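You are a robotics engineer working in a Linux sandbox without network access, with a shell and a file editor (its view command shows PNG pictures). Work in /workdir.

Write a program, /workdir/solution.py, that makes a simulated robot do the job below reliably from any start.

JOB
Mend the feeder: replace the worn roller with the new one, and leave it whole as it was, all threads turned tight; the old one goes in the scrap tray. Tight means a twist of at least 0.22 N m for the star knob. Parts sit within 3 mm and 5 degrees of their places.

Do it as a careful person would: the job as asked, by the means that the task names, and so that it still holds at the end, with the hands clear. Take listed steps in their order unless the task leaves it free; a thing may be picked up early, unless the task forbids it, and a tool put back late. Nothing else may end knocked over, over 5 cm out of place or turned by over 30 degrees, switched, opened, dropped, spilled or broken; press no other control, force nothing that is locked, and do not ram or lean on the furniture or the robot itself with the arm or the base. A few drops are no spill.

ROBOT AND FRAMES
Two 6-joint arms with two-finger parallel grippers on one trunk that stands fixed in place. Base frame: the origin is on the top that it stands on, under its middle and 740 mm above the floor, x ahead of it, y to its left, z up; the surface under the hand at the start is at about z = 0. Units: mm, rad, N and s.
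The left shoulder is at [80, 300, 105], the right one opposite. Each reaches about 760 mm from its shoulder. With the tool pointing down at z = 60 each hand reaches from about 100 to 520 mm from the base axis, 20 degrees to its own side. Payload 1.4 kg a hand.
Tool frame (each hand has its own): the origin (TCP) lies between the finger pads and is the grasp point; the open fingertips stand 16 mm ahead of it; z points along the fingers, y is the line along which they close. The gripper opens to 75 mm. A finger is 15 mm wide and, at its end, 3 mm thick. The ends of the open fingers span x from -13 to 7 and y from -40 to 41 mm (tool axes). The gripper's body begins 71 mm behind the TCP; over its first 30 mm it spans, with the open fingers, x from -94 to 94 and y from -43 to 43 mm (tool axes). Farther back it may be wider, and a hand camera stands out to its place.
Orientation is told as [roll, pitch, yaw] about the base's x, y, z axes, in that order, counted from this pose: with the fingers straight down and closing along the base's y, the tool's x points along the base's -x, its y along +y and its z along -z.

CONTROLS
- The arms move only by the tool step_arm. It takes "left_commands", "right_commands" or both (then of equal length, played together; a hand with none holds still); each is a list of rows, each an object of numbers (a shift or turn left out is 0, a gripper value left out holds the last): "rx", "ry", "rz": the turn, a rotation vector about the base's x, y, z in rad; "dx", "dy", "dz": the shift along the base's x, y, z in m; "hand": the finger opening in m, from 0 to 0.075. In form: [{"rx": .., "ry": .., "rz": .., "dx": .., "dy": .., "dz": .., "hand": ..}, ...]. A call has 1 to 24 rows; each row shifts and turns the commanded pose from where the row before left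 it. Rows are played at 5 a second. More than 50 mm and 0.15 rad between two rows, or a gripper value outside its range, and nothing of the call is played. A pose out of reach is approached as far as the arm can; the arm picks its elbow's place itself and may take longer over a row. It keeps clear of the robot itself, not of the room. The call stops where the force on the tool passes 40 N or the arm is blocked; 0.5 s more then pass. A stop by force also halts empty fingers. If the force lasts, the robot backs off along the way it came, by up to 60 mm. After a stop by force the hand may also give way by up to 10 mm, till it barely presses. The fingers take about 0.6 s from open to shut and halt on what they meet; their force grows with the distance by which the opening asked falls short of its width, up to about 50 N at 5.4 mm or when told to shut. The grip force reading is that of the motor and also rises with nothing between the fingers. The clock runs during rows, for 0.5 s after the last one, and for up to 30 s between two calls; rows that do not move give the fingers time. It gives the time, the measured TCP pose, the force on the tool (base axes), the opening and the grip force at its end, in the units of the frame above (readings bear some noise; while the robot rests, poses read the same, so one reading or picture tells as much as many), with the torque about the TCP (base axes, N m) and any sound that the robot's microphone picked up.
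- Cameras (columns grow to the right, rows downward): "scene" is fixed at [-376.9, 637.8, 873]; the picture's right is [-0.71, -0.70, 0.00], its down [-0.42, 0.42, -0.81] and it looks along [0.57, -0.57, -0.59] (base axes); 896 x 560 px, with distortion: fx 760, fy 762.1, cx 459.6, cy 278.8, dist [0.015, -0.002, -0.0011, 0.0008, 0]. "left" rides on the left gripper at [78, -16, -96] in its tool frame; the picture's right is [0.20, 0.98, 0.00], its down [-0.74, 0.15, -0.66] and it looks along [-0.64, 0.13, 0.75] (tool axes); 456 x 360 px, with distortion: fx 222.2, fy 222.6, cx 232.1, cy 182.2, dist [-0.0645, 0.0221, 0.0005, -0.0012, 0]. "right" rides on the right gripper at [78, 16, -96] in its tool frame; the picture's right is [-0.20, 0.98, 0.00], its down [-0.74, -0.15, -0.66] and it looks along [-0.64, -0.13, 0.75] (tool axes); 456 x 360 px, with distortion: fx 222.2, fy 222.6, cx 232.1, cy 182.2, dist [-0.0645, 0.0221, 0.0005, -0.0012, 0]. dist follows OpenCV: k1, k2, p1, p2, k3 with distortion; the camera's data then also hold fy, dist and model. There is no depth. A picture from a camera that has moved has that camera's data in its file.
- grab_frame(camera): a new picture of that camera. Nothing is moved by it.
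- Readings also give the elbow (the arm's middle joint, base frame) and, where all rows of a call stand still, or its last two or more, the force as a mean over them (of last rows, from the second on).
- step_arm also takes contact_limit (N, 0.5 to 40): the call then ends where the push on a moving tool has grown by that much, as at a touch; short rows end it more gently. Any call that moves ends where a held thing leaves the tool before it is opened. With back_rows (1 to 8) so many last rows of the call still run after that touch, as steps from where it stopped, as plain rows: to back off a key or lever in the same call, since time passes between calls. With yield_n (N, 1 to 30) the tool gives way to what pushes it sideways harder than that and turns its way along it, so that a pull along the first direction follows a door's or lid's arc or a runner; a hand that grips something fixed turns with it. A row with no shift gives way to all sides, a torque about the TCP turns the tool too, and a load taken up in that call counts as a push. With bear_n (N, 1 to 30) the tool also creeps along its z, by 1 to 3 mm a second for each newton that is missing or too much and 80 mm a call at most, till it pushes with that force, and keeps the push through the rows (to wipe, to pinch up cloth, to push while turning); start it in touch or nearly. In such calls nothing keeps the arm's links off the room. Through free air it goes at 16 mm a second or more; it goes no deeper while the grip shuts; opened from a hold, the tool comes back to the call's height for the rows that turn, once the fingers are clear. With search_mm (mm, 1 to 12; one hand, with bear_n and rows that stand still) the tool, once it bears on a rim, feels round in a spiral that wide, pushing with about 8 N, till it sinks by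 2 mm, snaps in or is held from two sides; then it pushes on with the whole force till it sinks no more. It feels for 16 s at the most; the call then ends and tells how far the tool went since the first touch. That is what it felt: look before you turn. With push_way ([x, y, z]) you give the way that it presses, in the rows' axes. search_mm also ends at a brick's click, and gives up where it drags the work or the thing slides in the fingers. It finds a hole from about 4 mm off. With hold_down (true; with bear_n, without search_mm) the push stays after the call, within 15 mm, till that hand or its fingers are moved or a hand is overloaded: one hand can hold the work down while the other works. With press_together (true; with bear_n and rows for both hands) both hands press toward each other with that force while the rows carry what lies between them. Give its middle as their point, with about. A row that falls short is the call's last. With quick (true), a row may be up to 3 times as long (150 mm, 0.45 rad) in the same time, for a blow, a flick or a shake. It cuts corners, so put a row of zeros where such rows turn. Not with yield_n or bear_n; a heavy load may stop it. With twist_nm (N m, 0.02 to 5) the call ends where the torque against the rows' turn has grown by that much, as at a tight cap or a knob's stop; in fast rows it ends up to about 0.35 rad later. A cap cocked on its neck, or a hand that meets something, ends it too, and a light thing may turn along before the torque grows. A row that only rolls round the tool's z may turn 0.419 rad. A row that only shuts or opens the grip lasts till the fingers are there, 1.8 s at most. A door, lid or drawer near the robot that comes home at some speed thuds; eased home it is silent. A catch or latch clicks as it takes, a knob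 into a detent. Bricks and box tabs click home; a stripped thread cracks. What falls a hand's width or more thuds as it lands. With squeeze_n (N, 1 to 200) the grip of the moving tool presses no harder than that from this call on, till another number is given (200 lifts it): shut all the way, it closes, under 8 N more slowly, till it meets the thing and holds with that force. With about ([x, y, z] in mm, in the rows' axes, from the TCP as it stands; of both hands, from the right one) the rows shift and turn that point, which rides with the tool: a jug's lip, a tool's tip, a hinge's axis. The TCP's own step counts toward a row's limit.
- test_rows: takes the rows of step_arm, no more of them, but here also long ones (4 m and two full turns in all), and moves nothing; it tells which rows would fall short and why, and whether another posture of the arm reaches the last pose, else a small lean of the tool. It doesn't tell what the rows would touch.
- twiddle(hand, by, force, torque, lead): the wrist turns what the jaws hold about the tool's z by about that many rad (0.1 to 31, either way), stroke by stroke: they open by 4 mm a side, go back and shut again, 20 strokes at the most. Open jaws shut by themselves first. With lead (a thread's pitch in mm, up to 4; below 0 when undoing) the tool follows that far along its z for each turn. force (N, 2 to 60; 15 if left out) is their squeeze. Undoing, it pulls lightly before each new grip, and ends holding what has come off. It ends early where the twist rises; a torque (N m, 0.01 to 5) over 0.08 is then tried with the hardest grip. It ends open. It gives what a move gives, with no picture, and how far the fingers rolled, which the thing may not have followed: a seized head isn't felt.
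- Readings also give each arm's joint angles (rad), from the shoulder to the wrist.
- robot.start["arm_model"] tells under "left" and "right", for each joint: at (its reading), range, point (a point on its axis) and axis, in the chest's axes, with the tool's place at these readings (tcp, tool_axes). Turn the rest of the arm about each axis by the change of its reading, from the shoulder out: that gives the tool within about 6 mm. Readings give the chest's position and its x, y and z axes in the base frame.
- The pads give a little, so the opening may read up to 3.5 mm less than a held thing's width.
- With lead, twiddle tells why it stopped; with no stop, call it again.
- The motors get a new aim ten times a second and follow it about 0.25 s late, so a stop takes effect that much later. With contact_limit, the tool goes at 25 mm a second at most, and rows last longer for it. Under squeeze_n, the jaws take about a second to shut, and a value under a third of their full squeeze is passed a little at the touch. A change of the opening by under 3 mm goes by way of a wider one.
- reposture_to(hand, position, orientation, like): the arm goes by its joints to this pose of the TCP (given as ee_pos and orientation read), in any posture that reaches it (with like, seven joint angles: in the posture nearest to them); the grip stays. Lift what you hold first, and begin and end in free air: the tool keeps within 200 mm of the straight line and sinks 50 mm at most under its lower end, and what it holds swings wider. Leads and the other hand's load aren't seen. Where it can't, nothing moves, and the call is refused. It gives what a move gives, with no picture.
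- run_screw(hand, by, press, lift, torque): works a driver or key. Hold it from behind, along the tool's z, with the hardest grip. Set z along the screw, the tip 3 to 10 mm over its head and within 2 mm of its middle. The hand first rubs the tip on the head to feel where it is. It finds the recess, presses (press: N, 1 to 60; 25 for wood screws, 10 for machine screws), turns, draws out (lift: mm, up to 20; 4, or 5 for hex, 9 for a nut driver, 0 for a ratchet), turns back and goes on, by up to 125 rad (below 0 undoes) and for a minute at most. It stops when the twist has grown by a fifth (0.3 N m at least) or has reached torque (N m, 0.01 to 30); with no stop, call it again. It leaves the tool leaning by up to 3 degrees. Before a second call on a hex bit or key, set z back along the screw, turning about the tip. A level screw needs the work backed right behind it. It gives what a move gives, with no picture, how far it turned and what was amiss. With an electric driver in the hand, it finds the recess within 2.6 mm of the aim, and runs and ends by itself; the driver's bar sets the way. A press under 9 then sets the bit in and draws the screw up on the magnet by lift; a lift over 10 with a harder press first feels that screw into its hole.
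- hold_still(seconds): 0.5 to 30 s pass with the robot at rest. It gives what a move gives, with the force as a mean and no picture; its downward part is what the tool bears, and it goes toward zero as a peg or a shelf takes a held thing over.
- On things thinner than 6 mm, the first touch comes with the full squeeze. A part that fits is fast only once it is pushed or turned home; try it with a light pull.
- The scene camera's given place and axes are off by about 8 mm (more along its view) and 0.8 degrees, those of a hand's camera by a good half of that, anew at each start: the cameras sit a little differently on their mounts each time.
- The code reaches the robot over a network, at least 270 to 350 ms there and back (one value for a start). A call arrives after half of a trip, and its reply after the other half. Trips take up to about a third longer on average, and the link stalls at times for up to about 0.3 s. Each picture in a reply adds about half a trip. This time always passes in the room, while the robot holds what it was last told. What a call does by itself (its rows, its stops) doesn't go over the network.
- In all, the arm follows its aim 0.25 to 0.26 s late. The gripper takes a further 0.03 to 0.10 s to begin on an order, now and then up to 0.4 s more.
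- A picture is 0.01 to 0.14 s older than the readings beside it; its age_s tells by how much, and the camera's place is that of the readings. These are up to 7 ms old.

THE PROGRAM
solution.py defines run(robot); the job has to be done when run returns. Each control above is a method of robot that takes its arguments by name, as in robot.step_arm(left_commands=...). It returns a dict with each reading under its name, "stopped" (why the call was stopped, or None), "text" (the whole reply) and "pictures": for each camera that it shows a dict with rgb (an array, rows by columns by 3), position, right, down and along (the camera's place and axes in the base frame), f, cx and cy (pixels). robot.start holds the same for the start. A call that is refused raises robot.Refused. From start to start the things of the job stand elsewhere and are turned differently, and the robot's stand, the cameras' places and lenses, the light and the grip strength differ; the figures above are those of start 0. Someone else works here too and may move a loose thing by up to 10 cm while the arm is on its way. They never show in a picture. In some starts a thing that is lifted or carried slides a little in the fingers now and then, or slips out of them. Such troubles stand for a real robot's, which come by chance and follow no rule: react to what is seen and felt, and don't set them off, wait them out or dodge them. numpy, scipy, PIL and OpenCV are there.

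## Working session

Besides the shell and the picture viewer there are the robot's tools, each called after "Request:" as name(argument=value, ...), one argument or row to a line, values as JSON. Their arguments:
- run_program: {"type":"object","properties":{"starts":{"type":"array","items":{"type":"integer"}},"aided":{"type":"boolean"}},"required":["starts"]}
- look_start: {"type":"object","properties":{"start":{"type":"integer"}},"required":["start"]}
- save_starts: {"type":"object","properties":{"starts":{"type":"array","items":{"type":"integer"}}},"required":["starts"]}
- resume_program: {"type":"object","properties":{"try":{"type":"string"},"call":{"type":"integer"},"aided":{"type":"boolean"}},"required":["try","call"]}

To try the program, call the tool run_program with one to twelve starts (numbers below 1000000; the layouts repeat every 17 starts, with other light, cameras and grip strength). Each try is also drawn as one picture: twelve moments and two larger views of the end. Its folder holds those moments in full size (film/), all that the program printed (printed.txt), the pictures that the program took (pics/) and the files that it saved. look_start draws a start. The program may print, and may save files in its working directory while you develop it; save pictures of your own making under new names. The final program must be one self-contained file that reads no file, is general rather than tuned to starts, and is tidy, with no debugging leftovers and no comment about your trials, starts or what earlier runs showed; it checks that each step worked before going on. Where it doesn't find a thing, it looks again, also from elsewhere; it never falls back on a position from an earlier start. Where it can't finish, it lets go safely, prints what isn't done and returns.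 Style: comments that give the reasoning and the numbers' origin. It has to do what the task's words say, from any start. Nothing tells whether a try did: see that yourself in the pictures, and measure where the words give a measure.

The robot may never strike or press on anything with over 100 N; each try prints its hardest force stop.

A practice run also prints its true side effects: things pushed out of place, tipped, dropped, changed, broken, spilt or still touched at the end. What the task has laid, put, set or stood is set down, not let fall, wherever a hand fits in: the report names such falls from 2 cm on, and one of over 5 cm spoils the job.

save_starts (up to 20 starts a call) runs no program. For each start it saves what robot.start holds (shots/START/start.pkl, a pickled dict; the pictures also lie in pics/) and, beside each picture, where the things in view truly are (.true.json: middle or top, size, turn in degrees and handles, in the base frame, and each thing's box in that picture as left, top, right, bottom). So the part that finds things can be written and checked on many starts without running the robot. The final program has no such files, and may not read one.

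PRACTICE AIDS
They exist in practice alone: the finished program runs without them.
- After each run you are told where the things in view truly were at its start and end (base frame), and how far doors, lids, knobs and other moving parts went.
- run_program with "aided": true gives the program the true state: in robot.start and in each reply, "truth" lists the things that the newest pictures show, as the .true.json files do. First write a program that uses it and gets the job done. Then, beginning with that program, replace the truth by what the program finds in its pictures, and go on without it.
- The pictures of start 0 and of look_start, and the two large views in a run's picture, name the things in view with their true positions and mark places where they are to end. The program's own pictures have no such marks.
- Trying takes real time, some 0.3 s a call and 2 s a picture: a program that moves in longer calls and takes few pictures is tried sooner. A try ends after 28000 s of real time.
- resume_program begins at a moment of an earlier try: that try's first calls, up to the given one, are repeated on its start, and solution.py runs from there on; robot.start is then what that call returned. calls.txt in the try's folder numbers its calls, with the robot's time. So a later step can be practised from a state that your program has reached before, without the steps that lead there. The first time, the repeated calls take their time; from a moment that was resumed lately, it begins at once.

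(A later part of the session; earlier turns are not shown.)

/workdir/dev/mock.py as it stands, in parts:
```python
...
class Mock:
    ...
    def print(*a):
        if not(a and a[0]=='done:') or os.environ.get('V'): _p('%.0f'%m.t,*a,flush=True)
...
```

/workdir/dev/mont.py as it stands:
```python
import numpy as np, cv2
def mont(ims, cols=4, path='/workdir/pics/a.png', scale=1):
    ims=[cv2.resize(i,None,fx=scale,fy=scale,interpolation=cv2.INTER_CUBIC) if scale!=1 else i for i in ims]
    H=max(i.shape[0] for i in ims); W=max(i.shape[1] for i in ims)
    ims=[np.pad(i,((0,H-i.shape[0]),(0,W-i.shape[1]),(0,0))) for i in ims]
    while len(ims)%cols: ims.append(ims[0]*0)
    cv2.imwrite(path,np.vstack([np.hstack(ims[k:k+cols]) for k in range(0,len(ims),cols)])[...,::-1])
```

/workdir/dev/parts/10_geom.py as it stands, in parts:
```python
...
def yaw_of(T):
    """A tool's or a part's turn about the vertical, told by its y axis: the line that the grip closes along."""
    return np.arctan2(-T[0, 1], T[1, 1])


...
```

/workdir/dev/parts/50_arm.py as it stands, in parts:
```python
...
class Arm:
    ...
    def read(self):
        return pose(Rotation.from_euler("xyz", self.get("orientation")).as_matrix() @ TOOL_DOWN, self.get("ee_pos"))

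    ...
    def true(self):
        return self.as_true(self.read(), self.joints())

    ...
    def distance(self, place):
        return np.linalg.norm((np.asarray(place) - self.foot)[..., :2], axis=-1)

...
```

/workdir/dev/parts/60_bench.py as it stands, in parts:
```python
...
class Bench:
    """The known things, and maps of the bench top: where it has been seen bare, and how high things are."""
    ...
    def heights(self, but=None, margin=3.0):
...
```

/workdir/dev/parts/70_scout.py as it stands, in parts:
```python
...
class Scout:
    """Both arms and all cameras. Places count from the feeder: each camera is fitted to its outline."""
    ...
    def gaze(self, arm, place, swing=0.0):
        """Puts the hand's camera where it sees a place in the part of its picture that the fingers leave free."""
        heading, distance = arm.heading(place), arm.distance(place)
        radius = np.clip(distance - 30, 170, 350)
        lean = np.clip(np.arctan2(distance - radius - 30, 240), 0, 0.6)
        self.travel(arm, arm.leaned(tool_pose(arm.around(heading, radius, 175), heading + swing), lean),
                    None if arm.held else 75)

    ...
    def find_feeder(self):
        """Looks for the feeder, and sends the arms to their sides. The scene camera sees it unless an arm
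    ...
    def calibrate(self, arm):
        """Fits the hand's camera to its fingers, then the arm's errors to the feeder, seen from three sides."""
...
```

```bash
cd /workdir/dev; cat lib.py mock.py spy.py many.sh
```

```text
import glob,time,pickle,json,sys
sys.path.insert(0,'/workdir/dev')
for _f in sorted(glob.glob('/workdir/dev/parts/*.py')): exec(compile(open(_f).read(),_f,'exec'))
from mont import *
np.set_printoptions(precision=2,suppress=True,linewidth=200)
_bench={}
def mkview(pic,key=None):
    v=View(pic); raw=log_colour(v.rgb); b=bench_colour(v,raw)
    if b is None: b=_bench[key]
    _bench[key]=b; v.colour=(raw-b).astype(np.float32); v.bench=b; return v
def thing(truth,name,near=None):
    c=[t for t in truth if t['name']==name and 'centre' in t]
    if near is not None: c.sort(key=lambda t:np.linalg.norm(np.array(t['centre'])[:2]-np.array(near)[:2]))
    return c[0] if c else None
def draw(v,targets,items,k=1,gamma=0.7):
    a=cv2.resize((255*(v.rgb/255.)**gamma).astype('uint8'),None,fx=k,fy=k,interpolation=cv2.INTER_CUBIC)
    e=visible_edges(v,targets,items,2.5) if targets else None
    if e is not None:
        off,found=find_edges(v,e[1],e[2],e[3],2)
        for u,g in zip(e[1],found&(np.abs(off)<1)): cv2.circle(a,tuple(((u+0.5)*k-0.5).round().astype(int).tolist()),0 if k<3 else 1,(0,255,0) if g else (255,0,0),-1)
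    return a
LAY={0:((370,-50),(387,272),(395,-341)),1:((370,50),(203,98),(246,-147)),2:((370,300),(324,503),(226,122)),3:((270,300),(126,509),(193,38)),4:((320,250),(202,508),(166,39)),5:((370,50),(357,286),(206,-167)),6:((370,250),(350,496),(300,-91)),7:((370,50),(242,107),(255,-141)),8:((320,300),(211,426),(223,20)),9:((320,300),(134,441),(155,48)),10:((370,50),(354,341),(209,-226)),11:((320,200),(255,461),(275,-47)),12:((320,250),(201,410),(319,-23)),13:((370,150),(215,49),(223,-136)),14:((370,50),(273,200),(416,-234)),15:((370,150),(196,204),(293,-160)),16:((370,200),(230,330),(264,-119))}
# usage: mock.py layout seed [troubles: m(ove) s(lide) d(rop)] [pitch deg]
import os
os.environ['OMP_NUM_THREADS']=os.environ['OPENBLAS_NUM_THREADS']='1'
exec(open('/workdir/dev/lib.py').read())
cv2.setNumThreads(1)
COL=dict(bench=0,green=-.35,blue=-.5,red=-.4,black=-1.4,alu=.2,steel=-.3,white=.3,worn=-.5,brass=-.3)
def rgb_of(m):
    a,b=np.array(MATERIALS[m][2:4])+[0.2,-0.26]; g=4.95+COL[m]-(a+b)/3
    return np.exp([g+a,g,g+b])-8
def mockfingers(T,w,mir):
    it=[Item('hand',[block([-85,-60,-95],[10,60,-66],'black')],T)]
    for s in (-1,1): it.append(Item('hand',MF[(s,mir)],T@pose(None,[0,s*w/2,0])))
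    return it
MF={}
for mir in (0,1):
  for s in (-1,1):
    L=FINGER_LINES[-s if mir else s]*[1,-1 if mir else 1,1]
    MF[(s,mir)]=[Solid([L[1],L[2],L[3],L[4],[6,0,-12.5],[-32,s*1.2,-12.5]],'black'),Solid([L[0],L[1],[6,0,-12.5],[-32,s*1.2,-12.5],L[5],[6,s*2,-60],[-59,s*20,-50]],'black')]
class Obj(Item):
    def __init__(s,name,kind,T): super().__init__(name,kind.solids,T); s.kind=kind; s.turns=None; s.on=None
class MArm: pass
class Mock:
    class Refused(Exception): pass
    def __init__(s,lay,seed,tr='',pitch=None):
        s.rng=rng=np.random.default_rng(seed*100+lay); s.st=st=pickle.load(open(f'/workdir/shots/{lay}/start.pkl','rb')); s.t=0; s.calls=0; s.pics=0; s.tr=tr; s.said=set(); s.mock_time=0
        f,n,t=LAY[lay]; s.F=F=upright([*f,0]); s.frame=Item('frame',FRAME,F)
        s.objs=[Obj('worn' if i==1 else 'roller',WORN if i==1 else ROLLER,F@q) for i,q in enumerate(ROLLER_SEATS)]+[Obj('collar%d'%i,COLLAR,F@q) for i,q in enumerate(COLLAR_SEATS)]+[Obj('bar',BAR,F@BAR_SEATS[0])]+[Obj('knob%d'%i,KNOB,F@q@upright([0,0,0],rng.uniform(0,1))) for i,q in enumerate(KNOB_SEATS)]
        for o in s.objs:
            o.on=o.T[:2,3].copy()
            if o.kind is KNOB: o.turns=-0.04
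        s.objs+=[Obj('new',ROLLER,upright([*n,0])),Obj('tray',TRAY,upright([*t,0],rng.uniform(0,6)))]
        d=rng.uniform(72,170); s.leaf=Item('leaflet',[Solid([[x,y,z] for y in(-210,210) for x,z in((d,0),(d+140,265),(d+190,0))],'white')],F)
        s.feet=Item('feet',[rod(45,0,90,'black',(60,y),sides=12) for y in(-300,300)]+[rod(45,0,45,'steel',(0,0),sides=12)],np.eye(4))
        s.arms={}
        class L: reading=st
        for h in('left','right'):
            a=MArm(); m=Arm(L,h); a.m=m; a.h=h
            e=rng.normal(size=len(m.SPREAD))*np.array([.003,.03,.03,.05,2,2,1,.01,.01]+[.6]*3+[.003]*3+[.004]*3+[0]*6)
            if pitch is not None: e[1]=np.radians(pitch)
            m.errors=e; a.cmd=m.read(); a.q=m.joints(); a.qf=a.q.copy(); a.read=m.read(); a.true=m.as_true(a.read,a.q); a.w=a.wc=75.; a.held=None; a.force=np.zeros(3); a.mz=0
            a.mount=twist_pose(np.r_[rng.normal(size=3)*2.5,rng.normal(size=3)*.003],m.mount[:3,3])@m.mount; s.arms[h]=a
        g=View(st['pictures']['scene']).given; s.scene=twist_pose(np.r_[rng.normal(size=3)*5,rng.normal(size=3)*.008],g[:3,3])@g
        s.rays={c:unit(View(p).rays(cells(View(p),1)[0])).astype(np.float32) for c,p in st['pictures'].items()}
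        s.start=s.reading(); s.start['arm_model']=st['arm_model']; s.start['chest position']=st['chest position']; s.start['pictures']={c:s.picture(c) for c in s.rays}
        s.move_left=2 if 'm' in tr else 0; s.drop_at=rng.integers(1,11) if 'd' in tr else -1; s.lifts=0
    def say(s,*a):
        k=' '.join(map(str,a[:3]))
        if k not in s.said: s.said.add(k); print('   MOCK t=%.0f'%s.t,*a)
    def picture(s,c):
        t0=time.time(); p=dict(s.st['pictures'][c]); items=[s.frame,s.leaf,s.feet]+s.objs
        if c=='scene': T=s.scene
        else:
            a=s.arms[c]; T=a.true@a.mount; g=a.read@a.m.mount; p.update(position=g[:3,3],right=g[:3,0],down=g[:3,1],along=g[:3,2])
        for a in s.arms.values(): items=items+mockfingers(a.true,a.w,a.h=='right')
        v=View(p); v.T=T; H,W=v.height,v.width; rays=(s.rays[c]@T[:3,:3].T.astype(np.float32)).reshape(H,W,3); o=T[:3,3]
        depth=np.where(rays[...,2]<-.05,-o[2]/np.minimum(rays[...,2],-.05),1e5); im=np.where((depth<2500)[...,None],rgb_of('bench'),rgb_of('steel')).astype(np.float32)
        for it in items:
            lo=apply(inv(it.T),o); M=inv(T)@it.T
            for so in it.solids:
                L=apply(M,so.points)
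                if L[:,2].max()<5: continue
                if L[:,2].min()<5: x0,y0,x1,y1=0,0,W,H
                else:
                    px=L[:,:2]/L[:,2:]*v.K[0,0]+v.K[:2,2]; m=3+0.09*np.abs(px-v.K[:2,2]).max()*(c!='scene')+(c=='scene')*3; x0,y0=np.clip(px.min(0)-m,0,[W,H]).astype(int); x1,y1=np.clip(px.max(0)+m+1,0,[W,H]).astype(int)
                if x1<=x0 or y1<=y0: continue
                d=so.hit(lo,rays[y0:y1,x0:x1].reshape(-1,3)@it.T[:3,:3]).reshape(y1-y0,x1-x0); m=d<depth[y0:y1,x0:x1]
                depth[y0:y1,x0:x1][m]=d[m]; im[y0:y1,x0:x1][m]=rgb_of(so.material)
        im=cv2.GaussianBlur(im,(0,0),0.7); im+=s.rng.standard_normal(im.shape,dtype=np.float32)*1.5; p['rgb']=np.clip(im,0,255).astype(np.uint8); s.pics+=1; s.mock_time+=time.time()-t0
        return p
    def grab_frame(s,camera): s.t+=0.55; s.calls+=1; return dict(stopped=None,text='',pictures={camera:s.picture(camera)})
    def reading(s,stopped=None,text=''):
        r=dict(t=round(s.t,1),stopped=stopped,text=text)
        for h,a in s.arms.items():
            q=np.zeros(7); q[a.m.chain.used]=a.q
            r.update({h+'_ee_pos':a.read[:3,3].round(1),h+'_orientation':Rotation.from_matrix(a.read[:3,:3]@TOOL_DOWN).as_euler('xyz').round(3),h+'_width':round(a.w,1),h+'_finger_force':min(50,9*max(a.w-a.wc,0)),h+'_joint angles':q.round(3),h+'_contact_force':a.force,h+'_ft_torque':[0,0,a.mz+0.07+s.rng.normal()*.03]})
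        return r
    def support(s,o,T):
        "lowest allowed underside height for o at T, and its axis if guided"
        if tilt_of(T)<0.2 and o.kind is not TRAY:
            pins=STUDS if o.kind is KNOB else (0,) if o.kind is BAR else SHAFTS
            for y in pins:
                c=apply(s.F,[0,y,0])[:2]; e=np.linalg.norm(T[:2,3]-c)+(115*abs(wrap(yaw_of(T)-yaw_of(s.F)-np.pi/2,np.pi)) if o.kind is BAR else 0)
                if e<12 or o.on is not None and np.allclose(o.on,c):
                    top=108 if o.kind in(KNOB,BAR) else 95.5
                    if (o.on is not None or e<1.5 and tilt_of(T)<.05):
                        z=105 if o.kind is KNOB else 83 if o.kind is BAR else max([22]+[p.T[2,3]+p.kind.size[2]-.4*(p.kind is not COLLAR) for p in s.objs if p is not o and p.kind in(ROLLER,WORN,COLLAR) and p.on is not None and np.allclose(p.on,c) and p.T[2,3]<T[2,3]+8])
                        return z,c,top
                    return top,None,top
        tr=s.objs[-1]; z=4 if np.abs(apply(inv(tr.T),T[:3,3])[:2]).max()<65 else 0
        return z+T[2,3]-apply(T,o.kind.skin)[:,2].min(),None,0
    def settle(s,a):
        m=a.m; q=m.chain.solve(a.cmd,a.q)
        if m.chain.room(q)<0: return False
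        a.qf=np.clip(a.qf,q-m.PLAY*1.1,q+m.PLAY*1.1); free=m.chain.forward(a.qf)[0]; T=m.as_true(free,a.qf); T0=T.copy(); o=a.held; a.mz=0
        if o is not None:
            P=T@a.rel
            if o.turns is not None:
                d=wrap(yaw_of(P)-yaw_of(o.T)); nt=o.turns+d/2/np.pi; back=0
                if nt<0 and d<=0: a.mz=-nt*360*0.022
                o.turns=nt; a.on_turn=d; o.T=upright([*o.on,97+1.25*max(nt,0)+0.4*(nt>1)],yaw_of(P)); T=shifted(T,o.T[:3,3]-P[:3,3])
                if nt>6.03: o.turns=None; o.free_yaw=0
                if a.mz>0.9: s.say('overtight',o.name,a.mz)
            else:
                z,c,top=s.support(o,P)
                if P[2,3]<z: T=shifted(T,(z-P[2,3])*UP)
                zz=max(z,P[2,3])
                if c is not None and zz<top: o.on=c; T=shifted(T,np.r_[c-P[:2,3],0]*max(0,1-0.5/max(np.linalg.norm(c-P[:2,3]),1e-6)))
                else: o.on=None
                d=wrap(yaw_of(T@a.rel)-yaw_of(o.T)); o.T=T@a.rel
                if o.kind is KNOB and o.on is not None and zz<=105.05 and d<0:
                    o.free_yaw=getattr(o,'free_yaw',0)+d
                    if o.free_yaw<-.4: o.turns=6.0; o.free_yaw=0
        low=apply(T,np.vstack([MF[(k,a.h=='right')][0].points+[0,k*a.w/2,0] for k in(-1,1)]))[:,2].min()
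        if low<0: T=shifted(T,-low*UP); s.say('tips','on','bench',round(low,1))
        if o is not None and o.turns is None: o.T=T@a.rel
        a.true=T; a.force=(T-T0)[:3,3]*.8; a.read=shifted(free,(T-T0)[:3,3]); a.q=m.chain.solve(a.read,a.qf)
        if a.q is None: a.q=a.qf
        return True
    def collide(s,a):
        pts=[('hand',apply(a.true,gripper_skin(a.w)))]
        if a.held is not None and a.held.on is None: pts.append((a.held.name,apply(a.held.T,a.held.kind.skin)))
        if pts[0][1][:,2].min()<-3: s.say('COLLISION','hand','bench',pts[0][1][:,2].min().round(1))
        for nm,P in pts:
            lo,hi=P.min(0),P.max(0)
            for it in [s.frame,s.leaf,s.feet]+s.objs:
                if it is a.held: continue
                L=None
                for so in it.solids:
                    c=apply(it.T,so.middle)
                    if np.linalg.norm(np.maximum(np.maximum(lo-c,c-hi),0))>so.radius: continue
                    if L is None: L=apply(inv(it.T),P)
                    n=L[np.linalg.norm(L-so.middle,axis=1)<so.radius]
                    if len(n) and (pen:=-(n@so.planes[:,:3].T+so.planes[:,3]).max(1).min())>2.2: s.say('COLLISION',nm,it.name,round(pen,1),a.true[:3,3])
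    def fingers(s,a):
        if a.held is not None and a.wc>a.w+1:
            o=a.held; a.held=None; s.release(o)
        if a.held is None:
            if a.wc<a.w:
                for o in s.objs:
                    L=apply(inv(a.true)@o.T,o.kind.skin); c=apply(inv(a.true)@o.T,o.kind.middle)
                    if abs(c[0])<14 and abs(c[1])<12 and -12<c[2]<28 and np.ptp(L[:,1])>a.wc:
                        w=np.ptp(L[:,1]); 
                        if o.kind is KNOB and tilt_of(o.T)<.2:
                            d=wrap(yaw_of(a.true)-yaw_of(o.T),np.pi/3)
                            if abs(d)<.2:
                                o.T=o.T@upright([0,0,0],d); w=32.6
                                if o.turns is not None: o.turns+=d/2/np.pi
                        if o.kind is BAR: o.T=o.T@upright([0,0,0],wrap(yaw_of(a.true)-yaw_of(o.T),np.pi)); w=32
                        if np.hypot(c[0],c[1])>3.5 and tilt_of(o.T)<.2 and tilt_of(a.true@pose(TOOL_DOWN))<.1: s.say('grip off',o.name,c)
                        a.held=o; a.rel=shifted(inv(a.true)@o.T,[0,-c[1],0]); a.w=w-.4; a.z0=a.true[2,3]; a.counted=False; return
            a.w=max(a.wc,0)
    def release(s,o,drop=False):
        if o.turns is not None: return
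        T=o.T; t=tilt_of(T)
        if o.on is None:
            rests=o.kind.rests+([r@twist_pose(np.r_[0,0,0,np.pi,0,0],o.kind.middle) for r in o.kind.rests[:1]] if o.kind is not KNOB else [])
            r=min(rests,key=lambda r:abs(tilt_of(r)-t)); c=apply(T,o.kind.middle); low=apply(T,o.kind.skin)[:,2].min()
            yaw=yaw_of(T) if tilt_of(r)<.1 else np.arctan2(T[1,2],T[0,2])+np.pi/2
            if drop:
                r=o.kind.rests[s.rng.integers(len(o.kind.rests))]; yaw+=s.rng.normal()*(.2 if o.kind is BAR else 2)
                for k in range(999):
                    c2=c+np.r_[s.rng.normal(size=2)*(30+k),0]; P=apply(upright(c2*[1,1,0],yaw)@r,o.kind.skin); l=apply(inv(s.F),P)
                    if not((l[:,0]>-70)&(abs(l[:,1])<165)).any() and l[:,0].max()<40 and all(np.linalg.norm((P-p.T[:3,3])[:,:2],axis=1).min()>p.kind.size[0]*.7+15 for p in s.objs if p is not o and p.on is None): break
                c=c2
            elif low>8: s.say('FALL',o.name,low)
            T=upright(c*[1,1,0],yaw)@r
        else: T=upright(T[:3,3],yaw_of(T))
        o.T=shifted(T,(s.support(o,T)[0]-T[2,3])*UP)
    def trouble(s,a):
        o=a.held
        if o is not None and o.turns is None and o.on is None and a.true[2,3]>a.z0+12:
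            if not a.counted: a.counted=True; s.lifts+=1
            if s.lifts==s.drop_at and s.rng.random()<.15: a.held=None; a.w=a.wc; s.drop_at=-1; s.release(o,True); print('   MOCK drop',o.name,o.T[:3,3],np.degrees(tilt_of(o.T))); return True
            if 's' in s.tr and s.rng.random()<.012:
                tw=np.r_[s.rng.normal()*2,0,abs(s.rng.normal())*2,0,s.rng.normal()*.06,0]; a.rel=twist_pose(tw,GRIP_POINT)@a.rel; print('   MOCK slide',o.name,tw)
        if s.move_left and s.t>60:
            for o in s.objs:
                if o.on is None and all(b.held is not o for b in s.arms.values()) and 90<np.linalg.norm((a.true-o.T)[:2,3])<130 and s.rng.random()<.02 and not(o.name in('tray','worn') and s.objs[1].on is None and s.objs[1] is not a.held):
                    for k in range(99):
                        d=np.r_[s.rng.uniform(-70,70,2),0]; P=apply(o.T,o.kind.skin)+d; l=apply(inv(s.F),P)
                        if not((l[:,0]>-70)&(abs(l[:,1])<165)).any() and l[:,0].max()<40 and all(np.linalg.norm((P[:,None]-apply(p.T,p.kind.skin)[::7])[...,:2],axis=2).min()>25 for p in s.objs if p is not o and p.on is None): o.T=shifted(o.T,d); s.move_left-=1; print('   MOCK moved',o.name,d); return
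    def step_arm(s,left_commands=None,right_commands=None,quick=False,contact_limit=None,twist_nm=None):
        t0=time.time(); s.calls+=1; s.t+=.85; a=s.arms['left' if left_commands else 'right']; rows=left_commands or right_commands; k=3 if quick else 1; stop=None; text=''
        assert 1<=len(rows)<=24
        f0=np.linalg.norm(a.force); m0=a.mz
        for r in rows:
            d=np.array([r.get(x,0) for x in('dx','dy','dz')])*1000; w=np.array([r.get(x,0) for x in('rx','ry','rz')])
            assert np.linalg.norm(d)<=50*k and np.linalg.norm(w)<=.15*k and 0<=r.get('hand',0)<=.075
            s.t+=max(.2,np.linalg.norm(d)/25 if contact_limit else 0)+(.4 if len(rows)==1 and 'hand' in r else 0)
            if 'hand' in r: a.wc=r['hand']*1000; s.fingers(a)
            a.cmd=pose(rot(w)@a.cmd[:3,:3],a.cmd[:3,3]+d)
            if not s.settle(a): text='out of reach'; s.say('OUT','of','reach',a.cmd[:3,3])
            s.collide(a)
            if s.trouble(a): stop='thing left'
            f=np.linalg.norm(a.force)
            if f>40 or contact_limit and f-f0>contact_limit: stop='force'; print('   MOCK force stop',a.force,a.true[:3,3])
            if twist_nm and a.mz-m0>twist_nm: stop='twist'; a.cmd=pose(rot((a.mz/0.022/57.3)*UP)@a.read[:3,:3],a.read[:3,3]); s.settle(a); break
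            if stop or text: a.cmd=a.read; s.settle(a); break
        s.mock_time+=time.time()-t0
        return s.reading(stop,text)
    def verdict(s):
        o={p.name:p for p in s.objs}; bad=[]
        for n,seat in (('new',ROLLER_SEATS[1]),('collar1',COLLAR_SEATS[1]),('bar',BAR_SEATS[0]),('knob0',KNOB_SEATS[0]),('knob1',KNOB_SEATS[1])):
            if np.linalg.norm((o[n].T-s.F@seat)[:3,3])>2: bad.append(n)
        if o['bar'].T[:3,0]@(s.F@BAR_SEATS[0])[:3,0]<0: bad.append('bar turned')
        if np.abs(apply(inv(o['tray'].T),o['worn'].T[:3,3])[:2]).max()>45: bad.append('worn')
        tq=[round(-(o[k].turns or 0)*360*.022,2) for k in('knob0','knob1')]
        return ('FAIL',bad) if bad or min(tq)<.22 else 'OK',tq
if __name__=='__main__':
    A=sys.argv; m=Mock(int(A[1]),int(A[2]),A[3] if len(A)>3 else '',float(A[4]) if len(A)>4 else None); t=time.time()
    if os.environ.get('V'): exec(open('/workdir/dev/spy.py').read())
    _p=print
    def print(*a):
        if not(a and a[0]=='done:') or os.environ.get('V'): _p('%.0f'%m.t,*a,flush=True)
    run(m); _p('RESULT',A[1:],m.verdict(),'sim %.0f calls %d pics %d cpu %.0f (mock %.0f)'%(m.t,m.calls,m.pics,time.time()-t-m.mock_time,m.mock_time))
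# development only: traces the job's steps
import functools
def _brief(x):
    if isinstance(x,Arm): return x.side
    if isinstance(x,Item): return x.name
    if isinstance(x,np.ndarray) and x.shape==(4,4): return f'<{x[:3,3].round(1).tolist()} y{np.degrees(yaw_of(x)):.0f} t{np.degrees(min(tilt_of(x),np.pi-tilt_of(x))):.0f}>'
    if isinstance(x,Winder): return f'W({x.arm.side},{x.lean},{np.degrees(x.half):.0f})'
    if isinstance(x,(tuple,)): return '('+','.join(_brief(y) for y in x)+')'
    if isinstance(x,(float,np.floating)): return f'{x:.2f}'
    if isinstance(x,(int,bool,str,np.bool_)) or x is None: return str(x)
    if isinstance(x,np.ndarray) and x.size<7: return str(x.round(1))
    return '_'
def _trace(cls,name,extra=None):
    f=getattr(cls,name)
    @functools.wraps(f)
    def g(self,*a,**k):
        t=time.process_time(); r=f(self,*a,**k)
        print('  ',name,*[_brief(x) for x in a],'->',_brief(r),extra(self,r,*a) if extra else '','%.1fs'%(time.process_time()-t) if time.process_time()-t>1.5 else '')
        return r
    setattr(cls,name,g)
for c,ns in ((Scout,'calibrate search sighted track'),(Handler,'plan take put insert push_to line_up feel_around carry'),(Fitter,'winder sight_knob start_thread'),(Winder,'pulls_off wring')):
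    for n in ns.split(): _trace(c,n)
#!/bin/bash
# many.sh "layouts" seed troubles pitch
for l in $1; do echo "$l $2 ${3:-n}${4:+ $4}"; done | xargs -P2 -L1 sh -c 'python3 /workdir/dev/mock.py "$@" > /tmp/mock_$1.txt 2>&1' _
for l in $1; do tail -n ${N:-8} /tmp/mock_$l.txt | cut -c1-220; done
```

```bash
cd /workdir; cat > /tmp/t10.py <<'EOF'
import sys
sys.argv=['x']
src=open('/workdir/dev/mock.py').read().split("if __name__")[0]
exec(src)
lay=int(os.environ['L'])
m=Mock(lay,0,'n',None)
job=Job(m)
_tb=Scout.take_bearings
def tb(self,arm,view,rough):
    r=_tb(self,arm,view,rough)
    a=m.arms[arm.side]
    rel_true=inv(m.F)@a.true; rel_est=inv(self.bench.frame.T)@arm.true()
    s,t=gap(rel_true,rel_est)
    print('bearings',rough,r,'err',s.round(1),np.degrees(t).round(2),'errors',arm.errors[:9].round(3))
    return r
Scout.take_bearings=tb
job.find_feeder(); print('feeder',job.bench.frame.T[:3,3],yaw_of(job.bench.frame.T), 'true',m.F[:3,3])
arm=min(job.arms,key=lambda arm: arm.distance(job.bench.frame.T[:3,3]))
print(arm.side,m.arms[arm.side].m.errors[:9].round(3))
h=job.bench.heights(margin=12)
print('h at hand',job.bench.at(h,arm.true()[:3,3]), arm.true()[:3,3])
views=job.calibrate(arm)
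EOF
L=10 python3 /tmp/t10.py; L=3 python3 /tmp/t10.py 2>&1 | tail -8
```

```text
feeder [340.21  67.74  -0.  ] 0.2192597600910373 true [370.  50.   0.]
left [-0.    0.    0.03  0.04  0.95 -0.9  -0.76 -0.01 -0.  ]
h at hand 0.0 [179.8 485.4 175.5]
bearings True True err [-0.   0.2  0.2] [-0.02  0.09 -0.08] errors [ -0.01  -0.     0.03   0.25 -31.45   0.84   0.23   0.    -0.01]
bearings False True err [-0.  -0.6  0.3] [ 0.19  0.12 -0.02] errors [ -0.05  -0.01   0.04   0.2  -46.98  -6.2    0.72  -0.     0.  ]
bearings False True err [-0.2  0.2  0.4] [ 0.02 -0.06 -0.08] errors [ -0.07  -0.01   0.04   0.19 -48.5  -12.65   0.64  -0.     0.  ]
  File "/workdir/dev/parts/70_scout.py", line 40, in gaze
    self.travel(arm, arm.leaned(tool_pose(arm.around(heading, radius, 175), heading + swing), lean),
    ~~~~~~~~~~~^^^^^^^^^^^^^^^^^^^^^^^^^^^^^^^^^^^^^^^^^^^^^^^^^^^^^^^^^^^^^^^^^^^^^^^^^^^^^^^^^^^^^
                None if arm.held else 75)
                ^^^^^^^^^^^^^^^^^^^^^^^^^
  File "/workdir/dev/parts/70_scout.py", line 25, in travel
    raise Trouble(f"the {arm.side} hand has no clear way to {np.round(goal[:3, 3])}")
Trouble: the left hand has no clear way to [229. 286. 175.]
```

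```bash
cd /workdir; cat > /tmp/t3.py <<'EOF'
import sys
src=open('/workdir/dev/mock.py').read().split("if __name__")[0]
exec(src)
m=Mock(3,0,'n',None)
job=Job(m)
job.find_feeder(); print('feeder',job.bench.frame.T[:3,3],yaw_of(job.bench.frame.T), 'true',m.F[:3,3])
arm=job.arms[0]; print(arm.foot, arm.true()[:3,3])
_c=Bench.clearance
def c(self,h,p):
    r=_c(self,h,p); k=(p[:,2]-self.at(h,p)).argmin(); print('  clear',round(r,1),p[k].round(0),self.at(h,p)[k]); return r
Bench.clearance=c
job.gaze(arm,job.bench.frame.T[:3,3])
EOF
python3 /tmp/t3.py 2>&1 | head -20; cat dev/t_find.py; python3 dev/t_find.py
```

```text
feeder [246.08 284.06  -0.  ] -0.0023780748594162747 true [270. 300.   0.]
[ 60.  300.1   0. ] [179.9 485.2 176. ]
  clear 116.2 [141. 501. 159.] 42.5
  clear 80.6 [233. 426. 204.] 123.0
  clear 35.9 [232. 412. 159.] 123.0
  clear 35.7 [240. 387. 159.] 123.0
  clear 35.8 [259. 371. 159.] 123.0
  clear 35.2 [216. 405. 158.] 123.0
  clear 35.1 [221. 389. 158.] 123.0
  clear 35.4 [243. 371. 158.] 123.0
  clear 60.8 [227. 342. 158.] 97.05000305175781
  clear 60.7 [218. 245. 158.] 97.0
exec(open('/workdir/dev/lib.py').read())
for s in range(17):
    st=pickle.load(open(f'shots/{s}/start.pkl','rb')); v=mkview(st['pictures']['scene']); others=[]; out=[]
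    for kind,tr,least in ((FEEDER,LAY[s][0],0.15),(ROLLER,LAY[s][1],0.4),(TRAY,LAY[s][2],0.4)):
        t=time.time(); T=find(v,kind,others,least=least); t=time.time()-t
        if T is None: out.append(f'none {t:.1f}s'); continue
        out.append(f'{(apply(T,kind.middle)[:2]-tr).round()} y{np.degrees(yaw_of(T)):.0f} t{np.degrees(tilt_of(T)):.0f} {np.round(judge(v,kind,T,others),2)} {t:.1f}s'); others.append(Item('x',kind.solids,T))
    print(s,v.T[:3,3].round(),' | '.join(out))
0 [-377.  638.  873.] [  8. -14.] y1 t0 [1.  0.6] 5.9s | [ 2. -4.] y-2 t0 [1.   0.66] 1.1s | [ 16. -25.] y-24 t0 [1.   0.81] 0.2s
1 [-227. -483.  750.] [ 5. -6.] y-0 t0 [1.   0.74] 3.1s | [ 6. -4.] y-1 t0 [1.   0.74] 2.4s | [ 9. -6.] y-38 t0 [1.  0.5] 0.2s
2 [-220. -521.  560.] [-19.  12.] y1 t0 [1.   0.69] 2.7s | [-24.  11.] y0 t0 [1.  0.6] 0.8s | [-15.  11.] y32 t0 [1.   0.72] 0.2s
3 [-444. -373.  749.] [25. -6.] y-1 t0 [1.   0.19] 3.9s | [25. -2.] y0 t0 [1.  0.6] 1.0s | [23. -5.] y-28 t0 [1.   0.86] 0.2s
4 [-452. -309.  707.] [27. 11.] y-0 t0 [1.  0.3] 2.6s | none 2.1s | [23.  9.] y-1 t0 [1.   0.57] 0.3s
5 [122. -40. 998.] [5. 2.] y-0 t0 [1.   0.87] 4.7s | [ 5. -0.] y-2 t0 [1.   0.63] 1.3s | [7. 5.] y-17 t0 [1.   0.79] 0.2s
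6 [-256. 1179.  542.] [ 4. -4.] y-0 t0 [1.   0.45] 1.9s | [ 6. -3.] y-2 t0 [1.   0.67] 1.5s | none 0.1s
7 [-228. -450.  650.] [27. -1.] y-1 t0 [1.   0.46] 5.6s | [27. -2.] y2 t0 [1.   0.74] 1.3s | [24.  1.] y-26 t0 [1.   0.51] 0.2s
8 [-504. 1012.  505.] [-25.   9.] y-0 t0 [1.   0.38] 1.3s | [-23.  10.] y0 t0 [1.   0.78] 0.7s | none 0.2s
9 [-553. 1080.  559.] [11. 15.] y0 t0 [1.   0.54] 2.4s | [10. 14.] y-2 t0 [1.   0.67] 0.7s | [12. 18.] y25 t0 [1.   0.47] 0.2s
10 [-19. 811. 385.] [-6.  1.] y-0 t1 [1.   0.68] 6.3s | [-3. -2.] y-0 t0 [1.   0.87] 0.4s | none 0.2s
11 [-311. -416.  689.] [  4. -11.] y-1 t0 [1.   0.69] 3.0s | [  7. -15.] y3 t0 [1.   0.47] 0.6s | [ -2. -12.] y-14 t0 [1.   0.74] 0.2s
12 [-437. -495.  406.] [ 6. 10.] y1 t0 [1.   0.45] 1.2s | none 0.8s | [12. 13.] y-19 t0 [1.   0.74] 0.2s
13 [-122. -569.  738.] [-0. 19.] y0 t0 [1.   0.67] 4.3s | [-1. 17.] y-0 t0 [1.   0.68] 1.0s | none 0.2s
14 [  59. -124. 1002.] [11.  9.] y-0 t0 [1.   0.82] 4.0s | [13.  2.] y-0 t0 [1.   0.74] 0.6s | [7. 9.] y24 t0 [1.   0.65] 0.2s
15 [-174.  326. 1363.] [ 5. -6.] y-0 t0 [1.   0.55] 3.6s | [ 5. -5.] y1 t0 [1.   0.61] 0.3s | [ 5. -8.] y8 t0 [1.   0.88] 0.2s
16 [-331. -394.  685.] [-5. -5.] y1 t0 [1.   0.59] 3.1s | none 0.4s | [-2. -3.] y-32 t0 [1.   0.74] 0.2s
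```

```bash
cd /workdir; sed -i 's/^job.gaze(arm,job.bench.frame.T\[:3,3\])/job.calibrate(arm)/' /tmp/t3.py; python3 /tmp/t3.py 2>&1 | tail -32 | head -18
```

```text
feeder [246.08 284.06  -0.  ] -0.0023780748594162747 true [270. 300.   0.]
[ 60.  300.1   0. ] [179.9 485.2 176. ]
  clear 116.2 [141. 501. 159.] 42.5
  clear 80.6 [233. 426. 204.] 123.0
  clear 35.9 [232. 412. 159.] 123.0
  clear 35.7 [240. 387. 159.] 123.0
  clear 35.8 [259. 371. 159.] 123.0
  clear 35.2 [216. 405. 158.] 123.0
  clear 35.1 [221. 389. 158.] 123.0
  clear 35.4 [243. 371. 158.] 123.0
  clear 60.8 [227. 342. 158.] 97.05000305175781
  clear 60.7 [218. 245. 158.] 97.0
  clear -259.3 [109. 322. 241.] 500.0
Traceback (most recent call last):
  File "/tmp/t3.py", line 12, in <module>
    job.calibrate(arm)
    ~~~~~~~~~~~~~^^^^^
  File "/workdir/dev/parts/70_scout.py", line 155, in calibrate
```

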